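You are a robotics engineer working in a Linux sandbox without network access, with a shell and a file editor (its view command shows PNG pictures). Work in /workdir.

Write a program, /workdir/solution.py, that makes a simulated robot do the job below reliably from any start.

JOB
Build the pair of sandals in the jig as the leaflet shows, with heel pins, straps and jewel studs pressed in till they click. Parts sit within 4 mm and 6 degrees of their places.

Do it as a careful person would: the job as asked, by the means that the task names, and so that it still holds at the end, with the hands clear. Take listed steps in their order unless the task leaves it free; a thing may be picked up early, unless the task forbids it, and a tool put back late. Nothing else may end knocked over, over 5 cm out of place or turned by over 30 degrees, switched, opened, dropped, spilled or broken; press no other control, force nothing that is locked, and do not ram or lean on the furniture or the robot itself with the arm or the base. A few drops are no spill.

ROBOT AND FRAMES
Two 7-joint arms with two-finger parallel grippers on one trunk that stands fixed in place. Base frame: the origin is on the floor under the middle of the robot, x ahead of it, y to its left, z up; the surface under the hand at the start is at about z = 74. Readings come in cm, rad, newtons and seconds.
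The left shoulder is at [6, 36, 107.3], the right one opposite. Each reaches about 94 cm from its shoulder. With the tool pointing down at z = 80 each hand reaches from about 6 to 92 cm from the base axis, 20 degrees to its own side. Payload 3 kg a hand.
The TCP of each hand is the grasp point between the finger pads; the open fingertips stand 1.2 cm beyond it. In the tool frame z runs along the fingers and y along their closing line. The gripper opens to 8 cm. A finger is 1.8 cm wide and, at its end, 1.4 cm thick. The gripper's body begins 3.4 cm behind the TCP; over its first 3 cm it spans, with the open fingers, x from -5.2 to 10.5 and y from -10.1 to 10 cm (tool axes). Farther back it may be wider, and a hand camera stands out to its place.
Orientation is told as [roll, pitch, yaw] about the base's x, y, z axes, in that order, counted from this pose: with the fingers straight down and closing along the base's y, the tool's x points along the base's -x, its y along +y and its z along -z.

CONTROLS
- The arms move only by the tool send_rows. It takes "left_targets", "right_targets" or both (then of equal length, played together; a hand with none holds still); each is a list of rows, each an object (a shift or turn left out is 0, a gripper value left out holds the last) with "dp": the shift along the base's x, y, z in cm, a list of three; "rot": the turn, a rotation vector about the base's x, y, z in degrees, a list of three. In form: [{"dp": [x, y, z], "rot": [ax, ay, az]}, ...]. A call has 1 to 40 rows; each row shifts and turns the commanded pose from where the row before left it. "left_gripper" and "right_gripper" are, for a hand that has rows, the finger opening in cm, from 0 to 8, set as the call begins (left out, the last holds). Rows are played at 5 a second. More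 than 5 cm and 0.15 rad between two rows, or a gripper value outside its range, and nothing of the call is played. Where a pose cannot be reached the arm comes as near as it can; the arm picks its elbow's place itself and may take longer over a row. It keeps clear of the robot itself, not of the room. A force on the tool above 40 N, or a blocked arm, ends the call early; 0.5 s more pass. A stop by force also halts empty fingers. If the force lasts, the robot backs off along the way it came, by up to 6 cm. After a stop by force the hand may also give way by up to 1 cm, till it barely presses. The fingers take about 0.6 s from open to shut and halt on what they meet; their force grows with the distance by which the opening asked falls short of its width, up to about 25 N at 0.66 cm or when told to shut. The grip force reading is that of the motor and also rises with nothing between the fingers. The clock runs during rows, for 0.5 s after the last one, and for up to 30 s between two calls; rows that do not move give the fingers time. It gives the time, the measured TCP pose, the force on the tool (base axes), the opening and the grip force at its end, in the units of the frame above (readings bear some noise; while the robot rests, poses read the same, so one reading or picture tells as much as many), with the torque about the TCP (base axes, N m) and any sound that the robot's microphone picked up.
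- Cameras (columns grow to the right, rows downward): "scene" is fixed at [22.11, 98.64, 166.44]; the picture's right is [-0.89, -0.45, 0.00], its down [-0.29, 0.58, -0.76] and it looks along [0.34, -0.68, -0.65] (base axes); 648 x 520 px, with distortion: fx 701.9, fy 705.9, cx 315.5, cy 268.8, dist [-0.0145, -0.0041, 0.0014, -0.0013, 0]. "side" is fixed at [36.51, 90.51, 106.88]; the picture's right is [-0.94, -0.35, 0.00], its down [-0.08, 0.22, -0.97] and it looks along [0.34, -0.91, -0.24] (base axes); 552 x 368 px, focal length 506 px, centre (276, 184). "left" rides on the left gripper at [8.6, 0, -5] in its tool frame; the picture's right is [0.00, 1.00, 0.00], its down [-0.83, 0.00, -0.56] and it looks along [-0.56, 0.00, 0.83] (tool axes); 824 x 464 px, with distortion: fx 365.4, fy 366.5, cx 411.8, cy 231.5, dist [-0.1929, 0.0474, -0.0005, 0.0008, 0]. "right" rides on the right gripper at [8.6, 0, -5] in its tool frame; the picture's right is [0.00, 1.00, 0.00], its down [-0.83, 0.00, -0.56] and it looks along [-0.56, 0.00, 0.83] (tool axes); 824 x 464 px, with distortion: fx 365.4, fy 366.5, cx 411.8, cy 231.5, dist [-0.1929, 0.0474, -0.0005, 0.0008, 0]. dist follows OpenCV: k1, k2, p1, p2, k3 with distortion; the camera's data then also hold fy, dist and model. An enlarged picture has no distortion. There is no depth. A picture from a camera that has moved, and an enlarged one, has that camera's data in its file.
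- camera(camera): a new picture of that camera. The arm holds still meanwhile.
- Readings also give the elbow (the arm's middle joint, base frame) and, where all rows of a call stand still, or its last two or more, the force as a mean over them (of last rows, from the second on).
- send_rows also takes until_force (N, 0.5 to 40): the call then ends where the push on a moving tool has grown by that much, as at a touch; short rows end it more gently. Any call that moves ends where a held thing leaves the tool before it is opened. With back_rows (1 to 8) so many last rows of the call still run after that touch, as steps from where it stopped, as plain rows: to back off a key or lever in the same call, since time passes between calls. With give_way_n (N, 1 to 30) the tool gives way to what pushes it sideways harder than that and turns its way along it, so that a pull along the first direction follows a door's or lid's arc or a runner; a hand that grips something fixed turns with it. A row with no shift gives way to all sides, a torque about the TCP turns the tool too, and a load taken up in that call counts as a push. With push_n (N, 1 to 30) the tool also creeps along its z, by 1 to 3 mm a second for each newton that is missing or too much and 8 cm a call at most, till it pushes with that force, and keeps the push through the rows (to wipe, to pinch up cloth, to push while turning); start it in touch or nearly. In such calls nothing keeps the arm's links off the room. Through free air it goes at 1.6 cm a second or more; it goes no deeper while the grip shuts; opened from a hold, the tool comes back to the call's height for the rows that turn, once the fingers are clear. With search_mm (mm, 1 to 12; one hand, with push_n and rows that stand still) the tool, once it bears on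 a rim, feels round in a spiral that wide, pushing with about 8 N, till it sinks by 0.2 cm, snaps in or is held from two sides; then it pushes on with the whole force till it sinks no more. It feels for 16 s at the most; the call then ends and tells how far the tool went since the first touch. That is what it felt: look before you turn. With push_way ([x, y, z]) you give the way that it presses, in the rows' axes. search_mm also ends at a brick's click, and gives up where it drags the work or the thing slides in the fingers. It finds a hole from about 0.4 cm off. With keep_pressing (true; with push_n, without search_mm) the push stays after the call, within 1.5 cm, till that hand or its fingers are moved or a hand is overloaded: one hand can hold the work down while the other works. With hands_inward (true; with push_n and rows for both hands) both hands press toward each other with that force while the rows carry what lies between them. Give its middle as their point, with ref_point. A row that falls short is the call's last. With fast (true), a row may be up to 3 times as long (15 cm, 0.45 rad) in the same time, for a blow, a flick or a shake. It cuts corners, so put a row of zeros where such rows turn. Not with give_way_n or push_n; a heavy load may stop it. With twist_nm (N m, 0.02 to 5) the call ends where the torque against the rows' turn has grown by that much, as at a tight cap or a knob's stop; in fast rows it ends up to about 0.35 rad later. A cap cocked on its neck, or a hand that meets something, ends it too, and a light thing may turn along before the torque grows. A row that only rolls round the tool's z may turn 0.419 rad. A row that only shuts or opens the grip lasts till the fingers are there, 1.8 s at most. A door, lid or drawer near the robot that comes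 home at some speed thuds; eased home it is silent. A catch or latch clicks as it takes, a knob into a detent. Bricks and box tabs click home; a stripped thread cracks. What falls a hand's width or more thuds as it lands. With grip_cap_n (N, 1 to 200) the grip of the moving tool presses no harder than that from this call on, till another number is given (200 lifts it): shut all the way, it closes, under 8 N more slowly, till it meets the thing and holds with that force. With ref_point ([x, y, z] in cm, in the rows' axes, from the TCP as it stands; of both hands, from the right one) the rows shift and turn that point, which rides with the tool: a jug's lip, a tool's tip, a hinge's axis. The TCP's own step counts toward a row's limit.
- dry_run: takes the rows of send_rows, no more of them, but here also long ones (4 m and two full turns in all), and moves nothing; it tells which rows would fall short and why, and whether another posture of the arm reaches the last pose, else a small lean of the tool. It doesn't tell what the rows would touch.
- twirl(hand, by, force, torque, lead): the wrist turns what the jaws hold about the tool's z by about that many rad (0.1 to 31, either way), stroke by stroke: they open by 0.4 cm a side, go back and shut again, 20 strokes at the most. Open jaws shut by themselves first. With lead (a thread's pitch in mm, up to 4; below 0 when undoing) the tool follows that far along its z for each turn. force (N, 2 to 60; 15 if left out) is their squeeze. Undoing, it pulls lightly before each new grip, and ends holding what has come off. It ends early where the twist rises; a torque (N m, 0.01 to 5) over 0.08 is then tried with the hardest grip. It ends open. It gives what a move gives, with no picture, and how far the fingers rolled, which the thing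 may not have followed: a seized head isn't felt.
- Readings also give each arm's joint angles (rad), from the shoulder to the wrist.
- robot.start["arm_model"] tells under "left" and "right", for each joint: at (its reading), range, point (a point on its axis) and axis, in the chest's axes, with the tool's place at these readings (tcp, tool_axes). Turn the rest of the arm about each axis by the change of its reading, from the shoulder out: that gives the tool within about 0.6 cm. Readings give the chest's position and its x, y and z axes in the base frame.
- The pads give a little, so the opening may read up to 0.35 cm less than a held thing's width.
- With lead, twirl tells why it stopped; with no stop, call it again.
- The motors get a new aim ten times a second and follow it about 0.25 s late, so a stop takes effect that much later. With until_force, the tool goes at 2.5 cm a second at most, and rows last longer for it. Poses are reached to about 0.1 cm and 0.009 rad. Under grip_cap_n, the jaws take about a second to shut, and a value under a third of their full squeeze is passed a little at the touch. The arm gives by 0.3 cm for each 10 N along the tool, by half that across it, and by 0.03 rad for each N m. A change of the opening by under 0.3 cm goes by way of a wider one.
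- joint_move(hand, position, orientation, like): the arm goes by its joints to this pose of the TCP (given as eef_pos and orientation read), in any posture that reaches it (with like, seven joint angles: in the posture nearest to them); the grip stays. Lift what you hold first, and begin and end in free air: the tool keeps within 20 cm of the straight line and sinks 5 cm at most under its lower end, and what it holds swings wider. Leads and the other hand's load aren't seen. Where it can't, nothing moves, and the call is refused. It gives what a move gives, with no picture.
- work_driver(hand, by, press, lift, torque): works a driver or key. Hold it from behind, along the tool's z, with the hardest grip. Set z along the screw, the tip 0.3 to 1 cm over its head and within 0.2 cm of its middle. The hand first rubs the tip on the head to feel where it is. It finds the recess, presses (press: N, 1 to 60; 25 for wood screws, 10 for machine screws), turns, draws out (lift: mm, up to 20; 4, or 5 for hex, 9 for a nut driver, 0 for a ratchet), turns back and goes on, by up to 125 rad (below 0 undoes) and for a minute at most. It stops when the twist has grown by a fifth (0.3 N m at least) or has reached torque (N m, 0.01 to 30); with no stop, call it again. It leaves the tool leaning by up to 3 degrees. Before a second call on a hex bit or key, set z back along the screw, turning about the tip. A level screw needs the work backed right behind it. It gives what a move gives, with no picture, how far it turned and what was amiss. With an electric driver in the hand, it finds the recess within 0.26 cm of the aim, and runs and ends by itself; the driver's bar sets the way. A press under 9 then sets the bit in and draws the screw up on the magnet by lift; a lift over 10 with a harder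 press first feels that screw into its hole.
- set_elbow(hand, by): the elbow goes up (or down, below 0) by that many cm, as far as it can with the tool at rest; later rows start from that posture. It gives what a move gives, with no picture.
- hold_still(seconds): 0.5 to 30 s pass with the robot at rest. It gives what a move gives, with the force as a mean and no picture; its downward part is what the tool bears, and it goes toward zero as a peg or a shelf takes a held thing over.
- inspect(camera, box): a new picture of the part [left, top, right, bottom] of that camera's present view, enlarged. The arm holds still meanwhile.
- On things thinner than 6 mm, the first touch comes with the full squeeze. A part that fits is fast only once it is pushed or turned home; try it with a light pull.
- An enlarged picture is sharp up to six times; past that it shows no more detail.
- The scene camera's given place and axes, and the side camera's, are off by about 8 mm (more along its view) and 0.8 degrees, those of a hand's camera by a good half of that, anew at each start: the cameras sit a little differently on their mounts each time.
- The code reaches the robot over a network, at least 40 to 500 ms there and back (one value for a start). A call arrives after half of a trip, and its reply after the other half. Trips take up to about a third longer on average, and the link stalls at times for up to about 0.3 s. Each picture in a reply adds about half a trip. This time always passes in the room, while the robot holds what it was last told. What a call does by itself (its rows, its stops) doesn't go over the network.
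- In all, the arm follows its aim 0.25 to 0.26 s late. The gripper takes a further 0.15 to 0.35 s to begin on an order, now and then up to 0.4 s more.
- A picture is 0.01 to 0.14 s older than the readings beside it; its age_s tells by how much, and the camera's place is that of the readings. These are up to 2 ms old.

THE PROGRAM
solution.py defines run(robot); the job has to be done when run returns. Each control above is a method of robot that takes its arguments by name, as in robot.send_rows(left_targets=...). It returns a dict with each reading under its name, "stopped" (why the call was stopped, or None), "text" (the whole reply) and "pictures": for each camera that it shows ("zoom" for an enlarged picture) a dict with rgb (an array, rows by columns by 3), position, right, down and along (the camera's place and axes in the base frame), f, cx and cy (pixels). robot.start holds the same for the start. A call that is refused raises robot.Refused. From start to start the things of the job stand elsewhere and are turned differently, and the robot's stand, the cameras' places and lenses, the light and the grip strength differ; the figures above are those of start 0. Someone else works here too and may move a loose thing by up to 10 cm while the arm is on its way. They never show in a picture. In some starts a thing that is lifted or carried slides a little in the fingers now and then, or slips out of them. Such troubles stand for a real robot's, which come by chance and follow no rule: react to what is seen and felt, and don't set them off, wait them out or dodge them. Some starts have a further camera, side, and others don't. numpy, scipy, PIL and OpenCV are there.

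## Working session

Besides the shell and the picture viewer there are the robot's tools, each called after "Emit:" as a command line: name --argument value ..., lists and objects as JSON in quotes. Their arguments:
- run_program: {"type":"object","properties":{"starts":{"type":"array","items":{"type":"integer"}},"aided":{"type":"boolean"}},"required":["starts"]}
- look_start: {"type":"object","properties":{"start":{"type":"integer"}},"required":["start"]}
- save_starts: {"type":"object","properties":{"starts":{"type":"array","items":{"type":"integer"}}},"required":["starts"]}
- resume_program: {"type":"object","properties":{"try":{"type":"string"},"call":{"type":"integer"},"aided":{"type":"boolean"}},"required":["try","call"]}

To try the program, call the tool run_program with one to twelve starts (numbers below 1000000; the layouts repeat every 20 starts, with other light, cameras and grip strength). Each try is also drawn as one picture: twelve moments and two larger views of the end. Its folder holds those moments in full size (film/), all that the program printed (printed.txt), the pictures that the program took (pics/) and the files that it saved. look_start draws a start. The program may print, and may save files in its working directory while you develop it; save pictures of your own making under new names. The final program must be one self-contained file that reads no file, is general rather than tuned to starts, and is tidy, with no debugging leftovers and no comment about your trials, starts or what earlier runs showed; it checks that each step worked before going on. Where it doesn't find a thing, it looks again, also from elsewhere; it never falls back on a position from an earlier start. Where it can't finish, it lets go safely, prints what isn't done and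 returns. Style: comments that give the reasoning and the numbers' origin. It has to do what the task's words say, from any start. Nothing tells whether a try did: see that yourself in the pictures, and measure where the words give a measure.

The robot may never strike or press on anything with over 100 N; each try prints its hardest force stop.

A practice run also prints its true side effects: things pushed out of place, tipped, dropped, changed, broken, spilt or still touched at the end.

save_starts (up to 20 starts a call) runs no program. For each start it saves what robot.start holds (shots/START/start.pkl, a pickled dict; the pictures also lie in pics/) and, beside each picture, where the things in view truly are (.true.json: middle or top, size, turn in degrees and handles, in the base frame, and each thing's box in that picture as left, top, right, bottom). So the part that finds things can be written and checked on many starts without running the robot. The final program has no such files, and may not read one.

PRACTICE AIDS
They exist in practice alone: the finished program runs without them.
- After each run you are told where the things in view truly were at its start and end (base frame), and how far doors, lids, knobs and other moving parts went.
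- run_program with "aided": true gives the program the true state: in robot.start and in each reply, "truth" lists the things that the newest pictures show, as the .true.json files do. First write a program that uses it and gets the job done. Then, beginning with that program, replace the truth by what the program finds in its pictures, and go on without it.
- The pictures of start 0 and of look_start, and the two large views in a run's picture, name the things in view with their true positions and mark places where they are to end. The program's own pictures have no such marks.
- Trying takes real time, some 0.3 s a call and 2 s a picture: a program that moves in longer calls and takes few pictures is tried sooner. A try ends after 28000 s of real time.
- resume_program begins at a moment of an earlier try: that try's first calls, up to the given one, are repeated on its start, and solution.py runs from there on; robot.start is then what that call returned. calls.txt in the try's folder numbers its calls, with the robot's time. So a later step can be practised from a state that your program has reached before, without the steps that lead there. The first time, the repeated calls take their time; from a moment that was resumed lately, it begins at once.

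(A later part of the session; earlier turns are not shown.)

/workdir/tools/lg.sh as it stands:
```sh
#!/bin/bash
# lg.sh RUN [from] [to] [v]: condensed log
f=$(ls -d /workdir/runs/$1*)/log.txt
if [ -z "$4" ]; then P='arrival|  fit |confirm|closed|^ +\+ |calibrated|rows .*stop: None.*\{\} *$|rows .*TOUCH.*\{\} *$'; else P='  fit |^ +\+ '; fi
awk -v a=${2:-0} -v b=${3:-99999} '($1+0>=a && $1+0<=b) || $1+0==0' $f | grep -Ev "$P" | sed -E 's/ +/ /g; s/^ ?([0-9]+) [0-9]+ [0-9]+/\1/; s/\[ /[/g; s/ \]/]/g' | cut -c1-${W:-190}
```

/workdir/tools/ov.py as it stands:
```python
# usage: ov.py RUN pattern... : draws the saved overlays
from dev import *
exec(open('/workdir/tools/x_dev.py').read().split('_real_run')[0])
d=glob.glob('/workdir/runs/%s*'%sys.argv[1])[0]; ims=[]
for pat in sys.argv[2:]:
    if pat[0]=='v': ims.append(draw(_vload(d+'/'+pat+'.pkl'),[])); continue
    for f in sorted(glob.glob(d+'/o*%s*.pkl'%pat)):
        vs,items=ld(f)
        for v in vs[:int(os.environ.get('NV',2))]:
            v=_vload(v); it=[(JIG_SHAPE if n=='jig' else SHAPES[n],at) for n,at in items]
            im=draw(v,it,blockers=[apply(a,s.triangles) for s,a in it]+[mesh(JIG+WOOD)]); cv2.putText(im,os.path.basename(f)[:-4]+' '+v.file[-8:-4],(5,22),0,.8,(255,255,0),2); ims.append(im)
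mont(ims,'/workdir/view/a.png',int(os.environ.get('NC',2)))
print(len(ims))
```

Emit:
run_program --starts '[122,123,124,125,126,128,130]' --aided true

```text
start 122: the program ran to its end; ended at 1436 s after 687 calls; force stops 0; side effects: none; picture: runs/026_start122/film.png
truly, at the start (base frame, cm): heel tip middle [78.2, 9.0, 75.3], turned 26.0 degrees; pegged heel middle [79.6, 21.4, 76.6], turned -6.0 degrees; left slotted sole middle [61.1, 23.5, 77.3], turned 0.0 degrees; bent shank middle [80.2, 47.4, 74.7], turned 138.0 degrees; left footbed middle [61.1, 34.6, 77.2], turned 0.0 degrees; heel tip middle [78.5, -4.9, 75.3], turned 124.0 degrees; pegged heel middle [81.8, -31.4, 76.2], turned 66.0 degrees; right slotted sole middle [58.0, 2.4, 76.7], turned 102.0 degrees; bent shank middle [49.1, -31.7, 77.0], turned -133.0 degrees; right footbed middle [61.1, -20.6, 77.2], turned 0.0 degrees; padded heel pin middle [85.0, 34.0, 75.2], turned 170.0 degrees; tall silver strap middle [81.2, 47.4, 76.8], turned -144.0 degrees; low glitter strap middle [69.7, 7.1, 76.7], turned 38.0 degrees; jewel stud middle [73.1, 34.7, 75.3], turned 57.0 degrees; padded heel pin middle [64.8, -12.8, 75.7], turned -62.0 degrees; tall silver strap middle [64.3, -30.5, 77.0], turned 134.0 degrees
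truly, at the end (base frame, cm): heel tip middle [52.4, 12.0, 75.7], turned 0.0 degrees; pegged heel middle [52.3, 12.0, 77.6], turned 0.0 degrees; left slotted sole middle [61.2, 12.0, 77.1], turned 0.0 degrees; bent shank middle [55.8, 12.0, 77.6], turned 0.0 degrees; left footbed middle [61.2, 12.0, 77.6], turned 0.0 degrees; heel tip middle [52.3, 2.0, 75.7], turned 0.0 degrees; pegged heel middle [52.2, 2.0, 77.6], turned 0.0 degrees; right slotted sole middle [61.0, 2.1, 77.1], turned 1.0 degrees; bent shank middle [55.7, 2.1, 77.6], turned 1.0 degrees; right footbed middle [61.0, 2.1, 77.6], turned 1.0 degrees; padded heel pin middle [52.7, 12.0, 77.7], turned 58.0 degrees; tall silver strap middle [64.6, 12.0, 77.7], turned 0.0 degrees; low glitter strap middle [68.6, 12.0, 76.9], turned 0.0 degrees; jewel stud middle [64.5, 12.0, 80.7], turned 155.0 degrees; padded heel pin middle [52.6, 2.0, 77.9], turned -105.0 degrees; tall silver strap middle [64.4, 2.1, 77.7], turned -179.0 degrees

start 123: the program ran to its end; ended at 1597 s after 836 calls; force stops 0; side effects: pair instep l is still touched; picture: runs/026_start123/film.png
truly, at the start (base frame, cm): heel tip middle [79.5, 16.0, 75.3], turned 0.0 degrees; pegged heel middle [78.8, 24.3, 76.6], turned 6.0 degrees; left slotted sole middle [61.1, 28.5, 77.3], turned 0.0 degrees; bent shank middle [72.5, 37.6, 75.8], turned 77.0 degrees; left footbed middle [53.9, 12.5, 76.6], turned -44.0 degrees; heel tip middle [91.2, 36.7, 74.9], turned -87.0 degrees; pegged heel middle [74.9, -31.6, 76.2], turned -51.0 degrees; right slotted sole middle [61.1, -4.5, 77.3], turned 0.0 degrees; bent shank middle [55.8, -30.0, 74.1], turned 29.0 degrees; right footbed middle [61.1, -15.6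, 77.2], turned 0.0 degrees; padded heel pin middle [71.9, 6.8, 75.4], turned 101.0 degrees; tall silver strap middle [66.5, 45.0, 77.2], turned -56.0 degrees; low glitter strap middle [72.8, 53.2, 75.9], turned -103.0 degrees; jewel stud middle [52.0, 51.2, 74.8], turned 23.0 degrees; padded heel pin middle [90.8, -17.1, 74.9], turned 97.0 degrees; tall silver strap middle [72.9, 14.7, 77.2], turned -140.0 degrees
truly, at the end (base frame, cm): heel tip middle [52.3, 7.1, 75.7], turned 0.0 degrees; pegged heel middle [52.2, 17.0, 77.6], turned 0.0 degrees; left slotted sole middle [61.0, 17.0, 77.1], turned 0.0 degrees; bent shank middle [55.7, 17.0, 77.6], turned 1.0 degrees; left footbed middle [61.0, 17.0, 77.6], turned 0.0 degrees; heel tip middle [52.3, 17.0, 75.7], turned -1.0 degrees; pegged heel middle [52.3, 7.1, 77.6], turned -1.0 degrees; right slotted sole middle [61.1, 7.0, 77.1], turned 0.0 degrees; right footbed middle [61.1, 7.1, 77.6], turned 0.0 degrees; padded heel pin middle [52.6, 17.0, 77.7], turned -89.0 degrees; tall silver strap middle [64.6, 7.0, 80.3], turned -1.0 degrees; low glitter strap middle [72.8, 53.2, 75.9], turned -103.0 degrees; jewel stud middle [52.0, 51.2, 74.8], turned 23.0 degrees; padded heel pin middle [52.6, 7.0, 77.7], turned 85.0 degrees; tall silver strap middle [64.4, 17.1, 77.7], turned 0.0 degrees; low glitter strap middle [91.0, -24.9, 75.9], turned 20.0 degrees
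145 Setback: the heel tip slipped out of the left hand
248 Setback: the heel tip won't go in
311 Setback: the heel tip won't go in
481 Setback: the right hand didn't arrive (out of reach)
548 Setback: the shank slipped out of the right hand
836 Setback: the tall strap won't go in

start 124: the program ran to its end; ended at 1433 s after 707 calls; force stops 0; side effects: none; picture: runs/026_start124/film.png
truly, at the start (base frame, cm): heel tip middle [78.5, 1.5, 75.3], turned 133.0 degrees; pegged heel middle [62.8, 15.0, 76.6], turned -71.0 degrees; left slotted sole middle [58.5, 1.1, 76.6], turned 160.0 degrees; bent shank middle [73.4, 36.9, 74.3], turned 68.0 degrees; left footbed middle [61.1, 24.6, 77.2], turned 0.0 degrees; heel tip middle [76.0, -7.0, 75.3], turned 31.0 degrees; pegged heel middle [79.2, -14.8, 76.6], turned 52.0 degrees; right slotted sole middle [61.1, -19.5, 77.3], turned 0.0 degrees; bent shank middle [46.9, -20.9, 74.1], turned 85.0 degrees; right footbed middle [61.1, -30.6, 77.2], turned 0.0 degrees; padded heel pin middle [71.1, 15.7, 75.7], turned 46.0 degrees; tall silver strap middle [59.6, 33.9, 77.0], turned 156.0 degrees; low glitter strap middle [79.8, 13.1, 76.3], turned 67.0 degrees; jewel stud middle [81.0, 29.7, 75.2], turned -2.0 degrees; padded heel pin middle [83.6, -42.3, 74.9], turned 5.0 degrees; tall silver strap middle [53.8, -12.2, 77.6], turned -102.0 degrees
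truly, at the end (base frame, cm): heel tip middle [52.4, -8.0, 75.7], turned 0.0 degrees; pegged heel middle [52.3, 1.9, 77.6], turned 0.0 degrees; left slotted sole middle [61.2, 1.9, 77.1], turned 0.0 degrees; bent shank middle [55.8, 2.0, 77.6], turned 0.0 degrees; left footbed middle [61.2, 1.9, 77.6], turned 0.0 degrees; heel tip middle [52.3, 2.0, 75.7], turned 1.0 degrees; pegged heel middle [52.3, -8.0, 77.6], turned 0.0 degrees; right slotted sole middle [61.2, -8.0, 77.1], turned 0.0 degrees; bent shank middle [55.8, -8.0, 77.6], turned 0.0 degrees; right footbed middle [61.2, -8.1, 77.6], turned 0.0 degrees; padded heel pin middle [52.6, 2.0, 77.8], turned 105.0 degrees; tall silver strap middle [64.6, 1.9, 77.7], turned -179.0 degrees; low glitter strap middle [68.6, 1.9, 76.9], turned 0.0 degrees; jewel stud middle [64.6, 1.9, 80.7], turned -108.0 degrees; padded heel pin middle [52.7, -8.0, 77.7], turned -85.0 degrees; tall silver strap middle [64.6, -8.1, 77.7], turned 0.0 degrees
186 Setback: the heel slipped out of the right hand

start 125: the program ran to its end; ended at 1395 s after 702 calls; force stops 1, the hardest at 40 N; side effects: none; picture: runs/026_start125/film.png
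truly, at the start (base frame, cm): heel tip middle [94.2, 36.5, 74.9], turned 52.0 degrees; pegged heel middle [80.0, 19.6, 76.6], turned 3.0 degrees; left slotted sole middle [61.1, 23.5, 77.3], turned 0.0 degrees; bent shank middle [60.2, 48.9, 74.1], turned -168.0 degrees; left footbed middle [61.1, 34.6, 77.2], turned 0.0 degrees; heel tip middle [79.6, 3.2, 75.3], turned 0.0 degrees; pegged heel middle [88.7, -28.0, 76.2], turned 43.0 degrees; right slotted sole middle [51.1, -1.2, 76.7], turned 20.0 degrees; bent shank middle [52.0, -31.0, 77.1], turned -40.0 degrees; right footbed middle [61.1, -20.6, 77.2], turned 0.0 degrees; padded heel pin middle [81.5, 46.1, 74.9], turned -147.0 degrees; tall silver strap middle [56.5, 13.9, 77.6], turned -127.0 degrees; low glitter strap middle [77.8, 10.3, 76.1], turned 9.0 degrees; jewel stud middle [64.9, 41.6, 75.2], turned 153.0 degrees; padded heel pin middle [78.9, -33.4, 74.9], turned -24.0 degrees; tall silver strap middle [72.7, -10.8, 77.2], turned 27.0 degrees
truly, at the end (base frame, cm): heel tip middle [52.3, 12.1, 75.7], turned 0.0 degrees; pegged heel middle [52.2, 12.1, 77.6], turned 0.0 degrees; left slotted sole middle [61.1, 12.0, 77.1], turned 0.0 degrees; bent shank middle [55.7, 12.1, 77.6], turned 0.0 degrees; left footbed middle [61.1, 12.1, 77.6], turned 0.0 degrees; heel tip middle [52.3, 2.0, 75.7], turned 0.0 degrees; pegged heel middle [52.3, 2.0, 77.6], turned 0.0 degrees; right slotted sole middle [61.1, 1.9, 77.1], turned 0.0 degrees; right footbed middle [61.1, 1.9, 77.6], turned 0.0 degrees; padded heel pin middle [52.5, 12.1, 77.9], turned -93.0 degrees; tall silver strap middle [64.4, 12.0, 77.7], turned 0.0 degrees; low glitter strap middle [68.5, 12.0, 76.9], turned 180.0 degrees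; jewel stud middle [64.4, 12.0, 80.7], turned 164.0 degrees; padded heel pin middle [52.6, 2.0, 77.7], turned -50.0 degrees; tall silver strap middle [64.5, 1.9, 77.7], turned 0.0 degrees; low glitter strap middle [68.5, 1.9, 76.9], turned 0.0 degrees
165 Setback: the heel doesn't lie as it did

start 126: the program ran to its end; ended at 1545 s after 760 calls; force stops 0; side effects: none; picture: runs/026_start126/film.png
truly, at the start (base frame, cm): heel tip middle [91.2, 40.0, 74.9], turned -161.0 degrees; pegged heel middle [77.2, 19.5, 76.6], turned 103.0 degrees; left slotted sole middle [61.1, 23.5, 77.3], turned 0.0 degrees; bent shank middle [60.5, 46.9, 74.1], turned -8.0 degrees; left footbed middle [61.1, 34.6, 77.2], turned 0.0 degrees; heel tip middle [79.6, -3.7, 75.3], turned -58.0 degrees; pegged heel middle [82.9, -30.1, 76.2], turned -149.0 degrees; right slotted sole middle [46.2, 1.7, 76.2], turned 84.0 degrees; bent shank middle [69.2, -33.5, 74.1], turned -156.0 degrees; right footbed middle [61.1, -20.6, 77.2], turned 0.0 degrees; padded heel pin middle [65.5, 4.3, 75.7], turned 45.0 degrees; tall silver strap middle [81.6, 42.2, 77.0], turned 176.0 degrees; low glitter strap middle [59.9, 12.3, 76.7], turned 89.0 degrees; jewel stud middle [71.2, 11.7, 75.6], turned 41.0 degrees; padded heel pin middle [73.5, 7.1, 75.4], turned 79.0 degrees; tall silver strap middle [74.3, -10.8, 77.2], turned 64.0 degrees
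truly, at the end (base frame, cm): heel tip middle [52.3, 12.0, 75.7], turned -1.0 degrees; pegged heel middle [52.2, 11.9, 77.6], turned -1.0 degrees; left slotted sole middle [61.0, 11.9, 77.1], turned 0.0 degrees; bent shank middle [55.7, 11.9, 77.6], turned 0.0 degrees; left footbed middle [61.0, 11.9, 77.6], turned 0.0 degrees; heel tip middle [52.4, 2.1, 75.7], turned 0.0 degrees; pegged heel middle [52.3, 2.1, 77.6], turned 0.0 degrees; right slotted sole middle [61.2, 2.1, 77.1], turned 0.0 degrees; bent shank middle [55.8, 2.1, 77.6], turned 0.0 degrees; right footbed middle [61.2, 2.1, 77.6], turned 0.0 degrees; padded heel pin middle [52.7, 2.1, 77.8], turned -84.0 degrees; tall silver strap middle [64.4, 11.9, 77.7], turned 0.0 degrees; low glitter strap middle [68.4, 11.9, 76.9], turned 0.0 degrees; jewel stud middle [64.4, 11.9, 80.6], turned 65.0 degrees; padded heel pin middle [52.6, 12.0, 77.8], turned 109.0 degrees; tall silver strap middle [64.6, 2.1, 77.7], turned -180.0 degrees
238 Setback: the heel doesn't lie as it did
493 Setback: the right hand didn't arrive (out of reach)
521 Setback: the right hand didn't arrive (out of reach)

start 128: the program ran to its end; ended at 1784 s after 728 calls; force stops 0; side effects: none; picture: runs/026_start128/film.png
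truly, at the start (base frame, cm): heel tip middle [77.3, 26.1, 75.3], turned 114.0 degrees; pegged heel middle [88.2, 37.6, 76.2], turned 120.0 degrees; left slotted sole middle [61.1, 28.5, 77.3], turned 0.0 degrees; bent shank middle [56.2, 52.7, 74.1], turned -178.0 degrees; left footbed middle [61.1, 39.6, 77.2], turned 0.0 degrees; heel tip middle [79.4, -20.2, 75.3], turned 20.0 degrees; pegged heel middle [78.4, -0.9, 76.6], turned 169.0 degrees; right slotted sole middle [61.1, -4.5, 77.3], turned 0.0 degrees; bent shank middle [61.9, -29.7, 74.1], turned 32.0 degrees; right footbed middle [52.6, 13.1, 76.6], turned 2.0 degrees; padded heel pin middle [81.0, 43.9, 76.0], turned -135.0 degrees; tall silver strap middle [91.0, 45.7, 76.8], turned 111.0 degrees; low glitter strap middle [87.4, 52.3, 75.9], turned -85.0 degrees; jewel stud middle [68.6, 18.6, 75.6], turned -91.0 degrees; padded heel pin middle [83.7, -29.4, 74.9], turned 159.0 degrees; tall silver strap middle [64.5, -19.7, 77.2], turned 8.0 degrees
truly, at the end (base frame, cm): heel tip middle [52.4, 17.0, 75.7], turned 0.0 degrees; pegged heel middle [52.3, 17.0, 77.6], turned 0.0 degrees; left slotted sole middle [61.2, 17.0, 77.1], turned 0.0 degrees; bent shank middle [55.8, 17.0, 77.6], turned -1.0 degrees; left footbed middle [61.2, 16.9, 77.6], turned 0.0 degrees; heel tip middle [52.3, 6.9, 75.7], turned 1.0 degrees; pegged heel middle [52.2, 6.9, 77.6], turned 0.0 degrees; right slotted sole middle [61.0, 6.9, 77.1], turned 0.0 degrees; bent shank middle [55.7, 6.9, 77.6], turned 1.0 degrees; right footbed middle [61.0, 6.9, 77.6], turned 0.0 degrees; padded heel pin middle [52.7, 17.0, 77.8], turned -104.0 degrees; tall silver strap middle [64.6, 16.9, 77.7], turned -180.0 degrees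; low glitter strap middle [68.6, 16.9, 76.9], turned 180.0 degrees; jewel stud middle [64.6, 16.9, 80.7], turned -74.0 degrees; padded heel pin middle [52.5, 6.9, 77.7], turned 151.0 degrees; tall silver strap middle [64.4, 6.9, 77.7], turned 0.0 degrees
104 Setback: the heel tip doesn't lie as it did
122 Setback: the heel tip slipped out of the left hand
564 Setback: the low strap slipped out of the left hand
615 Setback: the low strap slipped out of the left hand

start 130: the program ran to its end; ended at 1308 s after 621 calls; force stops 0; side effects: none; picture: runs/026_start130/film.png
truly, at the start (base frame, cm): heel tip middle [80.2, 3.8, 75.3], turned 19.0 degrees; pegged heel middle [79.4, 10.6, 76.6], turned 5.0 degrees; left slotted sole middle [61.1, 13.5, 77.3], turned 0.0 degrees; bent shank middle [58.3, 37.4, 74.1], turned -13.0 degrees; left footbed middle [61.1, 24.6, 77.2], turned 0.0 degrees; heel tip middle [76.4, -7.7, 75.3], turned -94.0 degrees; pegged heel middle [78.8, -14.9, 76.6], turned -47.0 degrees; right slotted sole middle [61.1, -19.5, 77.3], turned 0.0 degrees; bent shank middle [62.0, -39.8, 75.2], turned -43.0 degrees; right footbed middle [61.1, -30.6, 77.2], turned 0.0 degrees; padded heel pin middle [86.6, 31.4, 76.6], turned 75.0 degrees; tall silver strap middle [79.8, 31.3, 77.0], turned -173.0 degrees; low glitter strap middle [72.8, 35.3, 75.9], turned -115.0 degrees; jewel stud middle [91.9, 26.8, 74.8], turned -122.0 degrees; padded heel pin middle [59.9, -2.2, 75.7], turned -104.0 degrees; tall silver strap middle [77.0, -29.8, 77.4], turned 0.0 degrees
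truly, at the end (base frame, cm): heel tip middle [52.4, 2.0, 75.7], turned 0.0 degrees; pegged heel middle [52.3, 2.0, 77.6], turned 0.0 degrees; left slotted sole middle [61.1, 2.1, 77.1], turned 0.0 degrees; bent shank middle [55.8, 2.0, 77.6], turned 1.0 degrees; left footbed middle [61.1, 2.0, 77.6], turned 0.0 degrees; heel tip middle [52.3, -8.0, 75.7], turned -1.0 degrees; pegged heel middle [52.2, -8.1, 77.6], turned 0.0 degrees; right slotted sole middle [61.1, -8.0, 77.1], turned 0.0 degrees; bent shank middle [55.7, -8.0, 77.6], turned 0.0 degrees; right footbed middle [61.1, -8.0, 77.6], turned 0.0 degrees; padded heel pin middle [52.6, 2.0, 77.8], turned 91.0 degrees; tall silver strap middle [64.5, 2.1, 77.7], turned 0.0 degrees; low glitter strap middle [68.5, 2.1, 76.9], turned -179.0 degrees; jewel stud middle [64.5, 2.1, 80.7], turned 128.0 degrees; padded heel pin middle [52.6, -8.0, 77.7], turned 37.0 degrees; tall silver strap middle [64.5, -8.0, 77.7], turned 1.0 degrees
```

```bash
cd /workdir; echo '{"setbacks":12,"verbose":1,"fits":1,"seconds":5400}' > devcfg.json; for r in runs/026_*; do echo $r $(grep -c "'heard': 'snap'" $r/log.txt) $(grep -c "## Done" $r/log.txt) $(tail -1 $r/log.txt); done; W=200 tools/lg.sh 026_start123 795 840 v | grep -v "^left_\|^$" | grep -v "arrival\|confirm" | head -60
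```

```text
runs/026_start122 8 18 687 1436 2130 end, cpu 434 rss 461
runs/026_start123 3 15 836 1597 2274 end, cpu 437 rss 490
runs/026_start124 8 20 707 1433 2118 end, cpu 428 rss 497
runs/026_start125 8 18 702 1395 2132 end, cpu 434 rss 508
runs/026_start126 8 18 760 1545 2279 end, cpu 459 rss 452
runs/026_start128 8 18 728 1784 2359 end, cpu 479 rss 487
runs/026_start130 8 18 621 1308 1917 end, cpu 338 rss 432
795 rows left 2 {} stop: None F [0.0, 0.2, 0.3] op 7.98 {} 
796 rows left 2 {} stop: None F [0.2, -0.2, -0.3] op 7.98 {} 
797 rows left 2 {} stop: None F [-0.1, 0.1, 0.4] op 7.98 {} 
798 rows left 3 {'left_gripper': 0.0} stop: None F [-0.3, 0.2, 0.1] op 6.86 {} 
798 closed 6.86 of 6.94 grip 37.1 off [0.02 -0. -0.1 -0.2 -0.19 -0.04]
799 rows left 6 {'until_force': 15} stop: None F [-0.1, 0.2, -0.1] op 6.86 {} 
800 load 0.96 [0.21 0.03 -0.01] [0.11 -0.26 -0.11] ['v216']
801 rows left 13 {} stop: None F [0.3, 0.3, -0.3] op 6.86 {} 
803 rows right 18 {'right_gripper': 8.0} stop: None F [-0.1, 0.0, 0.1] op 7.97 {} 
805 load 0.89 [0.07 -0.01 -0.01] [0.16 0.26 0.06] ['v217', 'v218']
805 support [-0.15 -4.84 5.3 0.14 -0.4 -0.36] part [11.92 -4.95 4.44 0.27 -0.29 179.73]
806 rows left 4 {'until_force': 5} stop: None F [0.4, -0.3, -0.8] op 6.86 {} 
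807 rows left 2 {} stop: None F [-0.7, 0.6, -0.1] op 6.86 {} 
808 rows left 12 {'until_force': 5} stop: stopped in row 6 (left hand): TOUCH F [0.0, 0.5, 0.2] op 6.86 {} 
809 rows left 4 {} stop: None F [-0.1, 0.2, 0.0] op 6.86 {} 
811 load 0.86 [0.01 -0. 0.] [-0.06 0.03 -0.02] ['v219', 'v220']
811 support [-0.13 -4.86 5.29 0.17 -0.46 -0.37] part [12.08 -4.93 4.32 -0.04 -0. 179.81]
812 rows left 4 {'until_force': 5} stop: None F [-0.5, 0.2, 0.0] op 6.86 {} 
813 rows left 2 {} stop: None F [-0.6, 0.0, -0.2] op 6.86 {} 
814 rows left 12 {'until_force': 5} stop: stopped in row 4 (left hand): TOUCH F [0.3, -0.6, -0.3] op 6.86 {} 
815 rows left 4 {} stop: None F [0.8, -0.4, -0.8] op 6.86 {} 
817 load 0.86 [-0.01 0. 0.] [-0.02 -0. -0.01] ['v221', 'v222']
817 support [-0.14 -4.85 5.28 0.18 -0.46 -0.36] part [12. -4.95 4.36 -0.09 -0.4 179.34]
818 rows left 4 {'until_force': 5} stop: None F [0.0, -0.6, -0.3] op 6.86 {} 
819 rows left 2 {} stop: None F [-0.2, 1.1, -0.5] op 6.86 {} 
820 rows left 2 {} stop: None F [0.6, 0.1, 0.5] op 6.86 {} 
821 rows left 2 {} stop: None F [0.2, 0.3, -0.8] op 6.86 {} 
822 rows left 12 {'until_force': 5} stop: stopped in row 6 (left hand): TOUCH F [-0.4, -0.4, 0.3] op 6.86 {} 
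823 rows left 4 {} stop: None F [0.1, 0.0, -0.3] op 6.86 {} 
825 load 0.88 [0.01 -0. -0.] [0.05 -0.05 0.01] ['v223', 'v224']
825 support [-0.14 -4.85 5.29 0.16 -0.45 -0.37] part [11.96 -4.95 4.37 0.01 -0.31 179.36]
826 rows left 4 {'until_force': 5} stop: None F [0.9, 0.4, -1.6] op 6.86 {} 
827 rows left 2 {} stop: None F [-0.5, -0.9, -0.1] op 6.86 {} 
828 rows left 2 {} stop: None F [-0.5, 0.1, 0.3] op 6.86 {} 
829 rows left 12 {'until_force': 5} stop: stopped in row 6 (left hand): TOUCH F [-0.1, 0.1, -0.2] op 6.86 {} 
830 rows left 4 {} stop: None F [-0.5, -0.6, 0.7] op 6.86 {} 
832 load 0.90 [-0.01 0. -0.] [0.1 -0.05 -0.03] ['v225', 'v226']
832 support [-0.13 -4.87 5.3 0.13 -0.41 -0.37] part [11.96 -4.86 4.42 0.19 -0.12 179.45]
833 rows left 4 {'until_force': 5} stop: None F [1.0, -0.3, 0.2] op 6.86 {} 
834 rows left 2 {} stop: None F [0.0, 0.6, 0.0] op 6.86 {} 
835 rows left 12 {'until_force': 5} stop: stopped in row 7 (left hand): TOUCH F [0.0, 0.0, 0.3] op 6.86 {} 
836 rows left 4 {} stop: None F [-0.2, 0.4, 0.0] op 6.86 {} 
836 ## Setback: the tall strap won't go in
836 stopped by config
836 end, cpu 437 rss 490
```

```bash
cd /workdir; W=200 tools/lg.sh 026_start123 805 836 v | grep -A1 "TOUCH" | grep arrival; grep -n "Done\|Setback" runs/026_start123/log.txt | cut -c1-120; grep -n "Done\|Setback" runs/026_start124/log.txt | cut -c1-120 | head -12; cd tools; export OMP_NUM_THREADS=1 PYTHONPATH=$PYTHONPATH:/workdir/tools; NC=2 python ov.py 026_start123 0811_both 0832_both
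```

```text
808 arrival [0.04 0.03 -1.03 0.06 -0.11 -0.14]
814 arrival [0.04 -0.02 -1.02 -0.11 -0.07 -0.23]
822 arrival [-0.02 0.05 -1. -0.01 -0.19 -0.17]
829 arrival [-0.04 -0.05 -0.99 0.15 0.06 -0.29]
835 arrival [0.06 -0.06 -0.81 -0.15 0.14 -0.21]
225: 145  375  914 ## Setback: the heel tip slipped out of the left hand
332: 201  466 1027 ## Done: heel tip of the left sandal
424: 248  533 1105 ## Setback: the heel tip won't go in
534: 311  626 1217 ## Setback: the heel tip won't go in
594: 349  693 1283 ## Done: heel tip of the right sandal
662: 384  751 1344 ## Done: heel of the left sandal
710: 409  799 1386 ## Done: heel of the right sandal
750: 430  834 1424 ## Done: left sole of the left sandal
790: 451  869 1465 ## Done: right sole of the right sandal
846: 481  938 1550 ## Setback: the right hand didn't arrive (out of reach)
958: 534 1034 1657 ## Done: shank of the left sandal
988: 548 1070 1689 ## Setback: the shank slipped out of the right hand
1013: 574 1108 1741 ## Done: right sole of the right sandal
1014: 574 1108 1741 ## Done: shank of the left sandal
1065: 604 1165 1800 ## Done: shank of the right sandal
1130: 639 1224 1867 ## Done: left footbed of the left sandal
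1193: 673 1281 1942 ## Done: right footbed of the right sandal
1263: 711 1363 2034 ## Done: pin of the left sandal
1353: 762 1464 2133 ## Done: pin of the right sandal
1402: 788 1522 2191 ## Done: tall strap of the left sandal
1496: 836 1597 2274 ## Setback: the tall strap won't go in
180: 120  245  687 ## Done: heel tip of the left sandal
242: 152  296  741 ## Done: heel tip of the right sandal
284: 174  338  789 ## Done: heel of the left sandal
307: 186  367  816 ## Setback: the heel slipped out of the right hand
333: 206  413  881 ## Done: heel tip of the right sandal
334: 206  413  881 ## Done: heel of the left sandal
374: 227  449  924 ## Done: heel of the right sandal
423: 253  497  993 ## Done: left sole of the left sandal
467: 276  534 1039 ## Done: right sole of the right sandal
514: 304  583 1102 ## Done: shank of the left sandal
608: 352  708 1292 ## Done: shank of the right sandal
656: 377  749 1337 ## Done: left footbed of the left sandal
4
```

View /workdir/view/a.png

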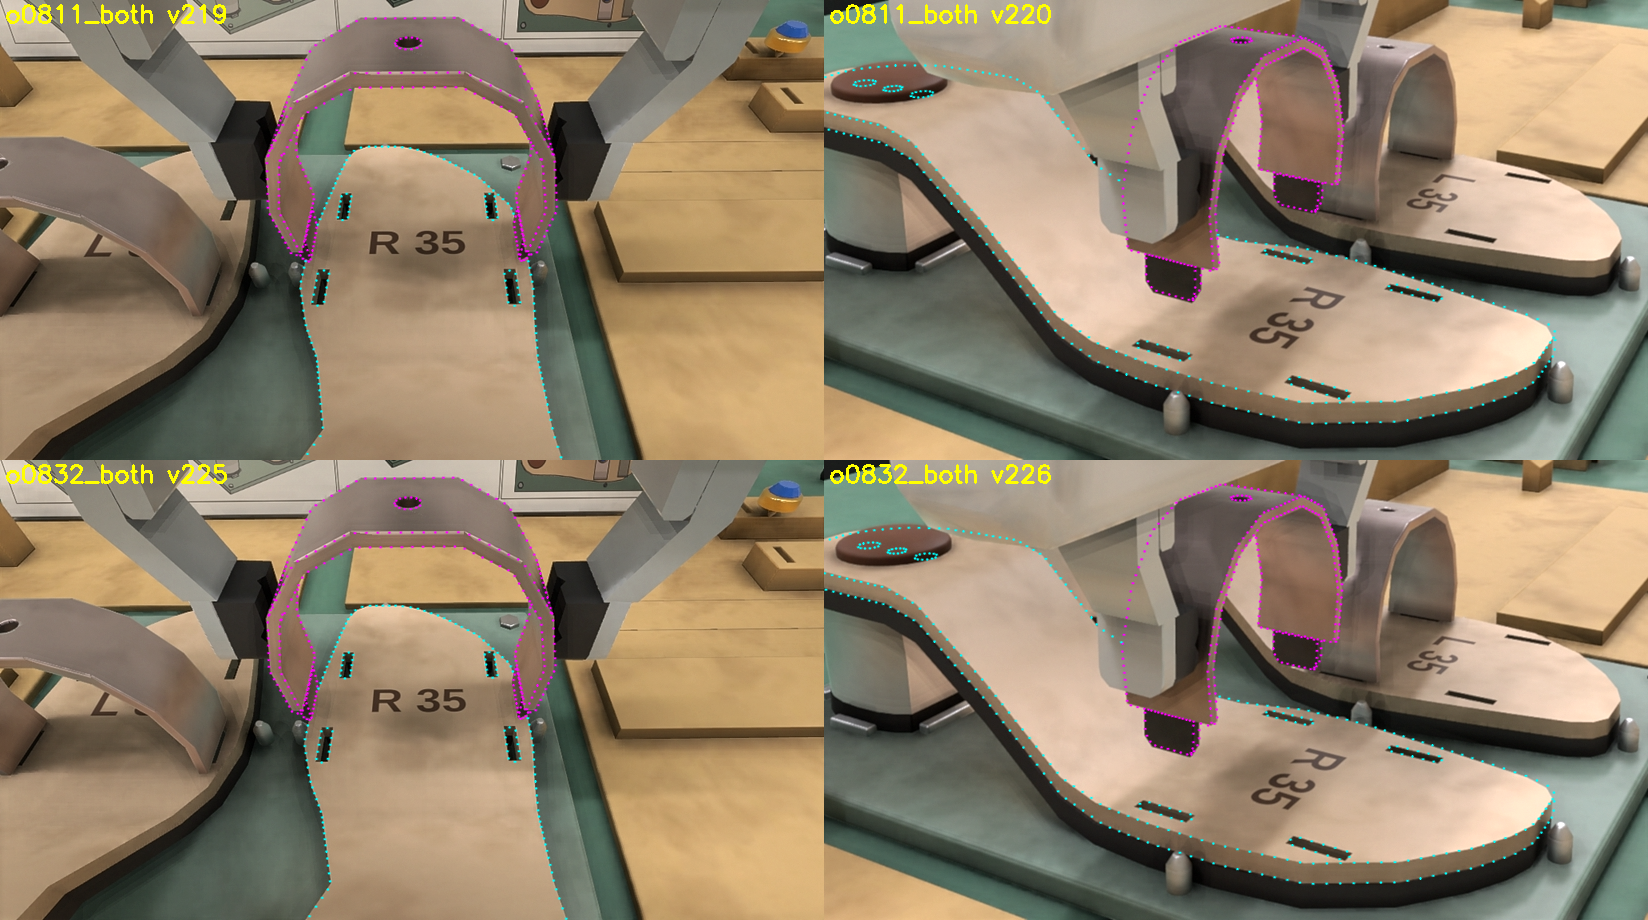

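```bash
cd /workdir; for r in runs/026_*; do grep -A3 "calibrated" $r/log.txt | tr -d '\n' | sed -E 's/ +/ /g; s/array//g' | cut -c1-330; echo; done; grep -n "SLOTS\|def strap\|TAB" src/b_models.py | head; sed -n '/^def strap/,/^$/p' src/b_models.py; grep "support" runs/026_start123/log.txt | sed -E 's/ +/ /g' | cut -c1-140 | tail -32
```

```text
 33 36 193 calibrated ['v001', 'v022'] [(([52.65, 7.03, 73.92, 0.03, -0.05, 0.01]), ([ 0.28, -0.14, -0.16, -0.09, 0.1 , 0. ])), (([52.57, 7.12, 73.91, 0.02, -0.04, 0.03]), ([ 0.3 , -0.14, 0.48, 0.43, 0.26, 0.31]))] leaf 0.0 33 36 498 search [-20 -48] [47 48] ['v019', 'v020', 'v021', 'v022'] + right sole [ 7.22 -13. 1.36 2.98 -19

 33 38 198 calibrated ['v001', 'v022'] [(([52.67, 11.95, 73.85, -0.05, -0.06, 0.05]), ([-0.27, -0.22, -1.3 , 0.19, 0.02, -0.14])), (([52.61, 12.15, 73.85, -0.04, -0.04, 0.01]), ([-0.09, -0.69, -0.11, 0.35, 0.23, -0.09]))] leaf 0.0 33 38 498 search [-20 -48] [47 48] ['v019', 'v020', 'v021', 'v022'] + left sole [ 0.01 16.5 5.01 -0

 33 35 187 calibrated ['v001', 'v022'] [(([52.61, -2.96, 73.92, 0.06, -0.01, 0.01]), ([-0.08, -0.37, 0.41, -0.33, -0.15, 0.06])), (([52.5 , -2.87, 73.9 , 0.05, 0.01, 0.03]), ([-0.15, -0.07, 0.2 , 0.36, -0.09, -0.54]))] leaf 1.8 33 35 474 search [-20 -48] [47 48] ['v019', 'v020', 'v021', 'v022'] + shank [ 19.51 36.66 0.99 -0.2 -1

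 33 33 197 calibrated ['v001', 'v022'] [(([52.59, 7.02, 73.91, 0.04, -0.06, 0.01]), ([-0.26, 0.3 , 0.19, -0.43, -0.12, -0.01])), (([52.73, 7.04, 73.9 , 0.05, -0.05, 0.02]), ([ 0.11, 0.06, -0.05, 0.36, -0.02, -0.15]))] leaf 0.0 33 33 490 search [-20 -48] [47 48] ['v019', 'v020', 'v021', 'v022'] + heel tip [27.25 -3.8 0.4 -0.02 0.

 33 34 178 calibrated ['v001', 'v022'] [(([52.59, 6.97, 73.96, -0.01, -0.09, 0.02]), ([ 0.25, 0.12, -0.58, -0.18, -0.19, -0.44])), (([52.79, 6.98, 73.86, -0.05, -0.07, 0.01]), ([ 0.41, -0.33, -0.23, 0.01, 0.1 , 0.35]))] leaf -0.0 33 34 507 search [-20 -48] [47 48] ['v019', 'v020', 'v021', 'v022'] + shank [ 4.44 40.33 0.64 0.01 -

 33 49 197 calibrated ['v001', 'v022'] [(([52.59, 11.94, 74. , -0.02, 0.05, -0. ]), ([ 0.06, 0. , -0.17, 0.33, -0.06, 0.11])), (([52.56, 12.07, 73.89, -0.02, 0.02, 0.04]), ([ 0.14, -0.09, 1.41, 0.09, 0.16, -0.23]))] leaf 0.0 33 49 495 search [-20 -48] [47 48] ['v019', 'v020', 'v021', 'v022'] + heel tip [ 27.13 -32.1 0.42 0.03 0.

 33 40 187 calibrated ['v001', 'v022'] [(([52.64, -2.98, 73.93, 0.08, -0.03, -0. ]), ([-0.21, -0.51, 0.56, 0.03, 0.34, -0.36])), (([52.53, -2.84, 73.88, 0.05, -0.07, 0.01]), ([-0.12, 0.03, 0.82, -0.08, -0.33, -0.26]))] leaf -0.6 33 40 508 search [-20 -48] [47 48] ['v019', 'v020', 'v021', 'v022'] + left sole [-0. 16.55 5.01 0.03 

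47:SLOTS = {"tall strap": (11.9, 3.15), "low strap": (15.9, 2.8)}
63:             for x, y in SLOTS.values() for s in (1, -1)]
73:def strap(name):
77:    w, y = BAND[name] / 2, SLOTS[name][1]
116:TABLE_EDGE = -20        # x of the table's front edge
def strap(name):
    outer = np.r_[ARCH[name], ARCH[name][::-1] * [-1, 1]]
    n = unit(np.diff(outer, axis=0))[:, ::-1] * [-1, 1]
    inner = outer + 0.25 * np.r_[n[:1], (n[1:] + n[:-1]) / (1 + dots(n[1:], n[:-1]))[:, None], n[-1:]]
    w, y = BAND[name] / 2, SLOTS[name][1]
    band = np.array([[[-w, *a], [w, *a], [w, *b], [-w, *b]] for a, b in zip(outer, inner)])
    tab = np.array([ring(rectangle(-a, a, y - b, y + b), z)
                    for a, b, z in ((0.55, 0.04, -0.92), (0.69, 0.125, -0.62), (0.69, 0.125, 0))])
    marks = [(ring(circle(0, 0, 0.27), 4.6), Z)] if name == "tall strap" else []
    return Shape([band, tab] + mirrored([tab]), marks, ["grey", "black", "black"], symmetry=2)

 223 502 1069 support [-0.01 0.05 -0. 0. 0. -0. ] part [ 0.22 -4.92 2.71 -0.24 -0.52 -0.52]
 231 511 1080 support [-0.01 0.07 -0.01 0. 0.01 0. ] part [ 0.16 -4.86 2.66 -0.15 -0.27 0.01]
 237 518 1089 support [-0.02 0.05 0. 0. 0. -0. ] part [ 0.08 -4.92 2.7 -0.21 0.36 0.05]
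 244 526 1099 support [-0.01 0.05 -0. 0. 0. 0. ] part [ 0.01 -4.99 2.71 -0.31 0.16 0.05]
 278 586 1172 support [ 0. 0. 0.01 -0. 0.01 0. ] part [-0.03 -5. 2.68 -0.5 0.12 -0.02]
 285 594 1182 support [-0.02 0.01 0. -0. 0.01 0. ] part [-0.16 -5.08 2.72 -0.16 0.07 0.1 ]
 292 602 1192 support [-0. -0.02 0.01 -0. 0.01 0. ] part [-0.2 -5.03 2.69 0.34 -0.04 0. ]
 298 609 1201 support [ 0.01 0.02 0.01 -0. 0. 0. ] part [-0.05 -4.98 2.74 0.57 -0.51 1.44]
 306 618 1211 support [-0.01 0.02 0.01 0. 0.01 0. ] part [-0.13 -5.13 2.65 -1.08 0.43 -1.24]
 340 682 1272 support [0.01 0.04 0.04 0.01 0.01 0.01] part [-0.26 -5.22 2.67 -0.33 -1.14 0.59]
 363 724 1314 support [-0.07 5.05 0.81 -0.1 -0.41 -0.8 ] part [ 0.05 5.02 4.17 0.21 -0.39 -0.49]
 369 731 1322 support [-0.07 5.05 0.81 -0.14 -0.4 -0.87] part [ 0.02 5.28 4.16 -0.18 0.16 -1.24]
 376 739 1333 support [-0.06 5.13 0.81 -0.17 -0.4 -0.46] part [ 0.05 5.38 4.16 0.33 0.07 -0.61]
 400 785 1374 support [-0. -5.02 0.92 0.14 -0.32 0.18] part [-0.17 -4.98 4.23 0.48 -0.05 0.08]
 423 825 1413 support [ 0.03 5.09 1.43 0.06 -0.07 0.17] part [ 0.03 4.9 7.48 -0.21 0.25 -0.23]
 444 859 1453 support [ 0. -4.94 1.41 0.64 -0.16 -0.12] part [ 0.1 -5.03 7.56 -0.43 0.6 0.49]
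 511 1007 1618 support [-0.09 5.05 4.78 -0.27 0.17 0.17] part [-0.02 4.92 7.56 -0.31 0.43 0.66]
 519 1016 1630 support [-0.06 5.07 4.78 -0.24 0.35 0.45] part [ 0.14 5.12 7.47 -0.72 0.14 -0.29]
 525 1023 1642 support [-0.07 5.06 4.79 -0.19 0.38 0.38] part [0.23 5.11 7.44 0.11 0.13 0.78]
 597 1156 1789 support [-0.04 -4.95 4.9 0.14 -0.13 -0.43] part [ 0.01 -4.91 7.66 -0.71 -0.33 -0.68]
 618 1192 1830 support [-0.02 4.92 4.87 -0.13 0.19 -0.44] part [ 0.16 5.05 7.6 -0.31 3.54 0.3 ]
 621 1194 1835 support [-0.03 4.88 4.85 -0.06 0.1 -0.19] part [-0.02 4.92 7.51 0.48 -0.22 -0.6 ]
 654 1252 1902 support [-0.05 -4.95 4.88 0.16 -0.15 -0.59] part [ 0.04 -5.05 7.63 0.21 0.09 -0.64]
 688 1313 1979 support [-0.08 5.05 5.42 0.01 -0.17 -0.3 ] part [ -0.12 4.77 12.33 0.02 -0.08 160.46]
 741 1431 2099 support [-0.09 -4.9 5.38 0.05 -0.21 -0.26] part [-0.05 -5.12 12.24 0.1 0.06 55.08]
 778 1509 2174 support [-0.18 5.07 5.43 -0.02 -0.26 -0.43] part [ 11.53 4.97 4.3 0.2 -3.56 -179.8 ]
 781 1511 2179 support [-0.16 5.11 5.4 -0.01 -0.28 -0.48] part [ 11.76 4.95 4.4 0.27 -0.7 179.22]
 805 1558 2225 support [-0.15 -4.84 5.3 0.14 -0.4 -0.36] part [ 11.92 -4.95 4.44 0.27 -0.29 179.73]
 811 1565 2235 support [-0.13 -4.86 5.29 0.17 -0.46 -0.37] part [ 12.08 -4.93 4.32 -0.04 -0. 179.81]
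 817 1572 2244 support [-0.14 -4.85 5.28 0.18 -0.46 -0.36] part [ 12. -4.95 4.36 -0.09 -0.4 179.34]
 825 1581 2256 support [-0.14 -4.85 5.29 0.16 -0.45 -0.37] part [ 11.96 -4.95 4.37 0.01 -0.31 179.36]
 832 1590 2268 support [-0.13 -4.87 5.3 0.13 -0.41 -0.37] part [ 11.96 -4.86 4.42 0.19 -0.12 179.45]
```

```bash
cd /workdir; sed -n '/^def slack/,/^def find_bench/p' src/c_vision.py; sed -n '/^def calibrate/,$p' src/c_vision.py
```

```text
def slack(shift, degrees, axes=np.eye(3)):
    """Inverse covariance of a pose that is known to within so many cm and degrees, in these axes."""
    both = np.kron(np.eye(2), axes)
    return both @ np.diag(1 / np.r_[np.ones(3) * shift, np.radians(np.ones(3) * degrees)] ** 2) @ both.T


def fit(shape, at, views, reaches, known=slack(1.5, 20), blockers=(), about=None):
    """Moves a shape till its edges lie on those in the views, with ever narrower searches.

    Returns the pose, the share of its visible outline that was found, and the share that was visible.
    """
    start, finds = at, []
    about = apply(at, shape.centre) if about is None else about
    for number, reach in enumerate(reaches):
        if number % 2 == 0:
            finds = [Edges(view, shape, at, blockers) for view in views]
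            finds = [e for e in finds if len(e.index) > 8]
        for edges in finds:
            edges.search(at, reach)
        for ease in (4, 2, 1.3, 1):
            normal, pull = known.copy(), known @ twist_between(start, at, about)
            for edges in finds:
                points, planes, errors = edges.errors(at)
                slopes = np.c_[planes, np.cross(points - about, planes)]
                weighted = slopes * edges.weights(errors, reach, ease)[:, None]
                normal += weighted.T @ slopes
                pull += weighted.T @ errors
            at = twisted(at, -np.linalg.solve(normal, pull), about)
    if not finds:
        return start, 0.0, 0.0
    seen = [e.seen for e in finds]
    return at, np.average([e.found(at) for e in finds], weights=seen), max(e.seen / e.wanted for e in finds)


# ---------------------------------------------------------------- the bench and the cameras' mounts

def find_bench(views, table):
def calibrate(views, bench, mount):
    """The bench's pose in one arm's readings, and how that arm's camera really sits on its mount.

    The bench gives the camera's aim; the open fingers, which are close by, give its place on the hand.
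    """
    fingers = Shape(finger_solids(8), step=0.1)
    start, about = bench, apply(bench, BENCH.centre)
    known = np.zeros((12, 12))
    known[:6, :6], known[6:, 6:] = slack((2, 2, 0.5), (0.3, 0.3, 3)), slack(0.6, 0.6)
    for reach in (1.6, 1.2, 0.8, 0.5, 0.3, 0.2, 0.12):
        finds = []
        for view in views:
            tool = view.told @ inverse(CAMERA)
            view.pose = view.told @ mount
            view.screens = np.zeros((0, 3, 3))
            finds.append((Edges(view, fingers, tool), tool, min(reach, 0.6)))
            view.screens = view.local(apply(tool, fingers.triangles))
            finds.append((Edges(view, BENCH, bench, most=500), None, reach))
        finds = [f for f in finds if len(f[0].index) > 8]
        for edges, tool, width in finds:
            edges.search(bench if tool is None else tool, width)
        for ease in (4, 2, 1.3, 1):
            off = np.r_[twist_between(start, bench, about), mount[:3, 3], turn_between(np.eye(4), mount)]
            normal, pull = known.copy(), known @ off
            for edges, tool, width in finds:
                points, planes, errors = edges.errors(bench if tool is None else tool)
                slopes = np.c_[np.c_[planes, np.cross(points - about, planes)] * (tool is None),
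                               -edges.planes, -np.cross(edges.view.local(points), edges.planes)]
                weighted = slopes * edges.weights(errors, width, ease)[:, None] * (4 if tool is None else 0.3)
                normal += weighted.T @ slopes
                pull += weighted.T @ errors
            step = -np.linalg.solve(normal, pull)
            bench, mount = twisted(bench, step[:6], about), mount @ twisted(np.eye(4), step[6:], np.zeros(3))
            for view in views:
                view.pose = view.told @ mount
    return bench, mount, np.mean([edges.found(bench) for edges, tool, _ in finds if tool is None])
```

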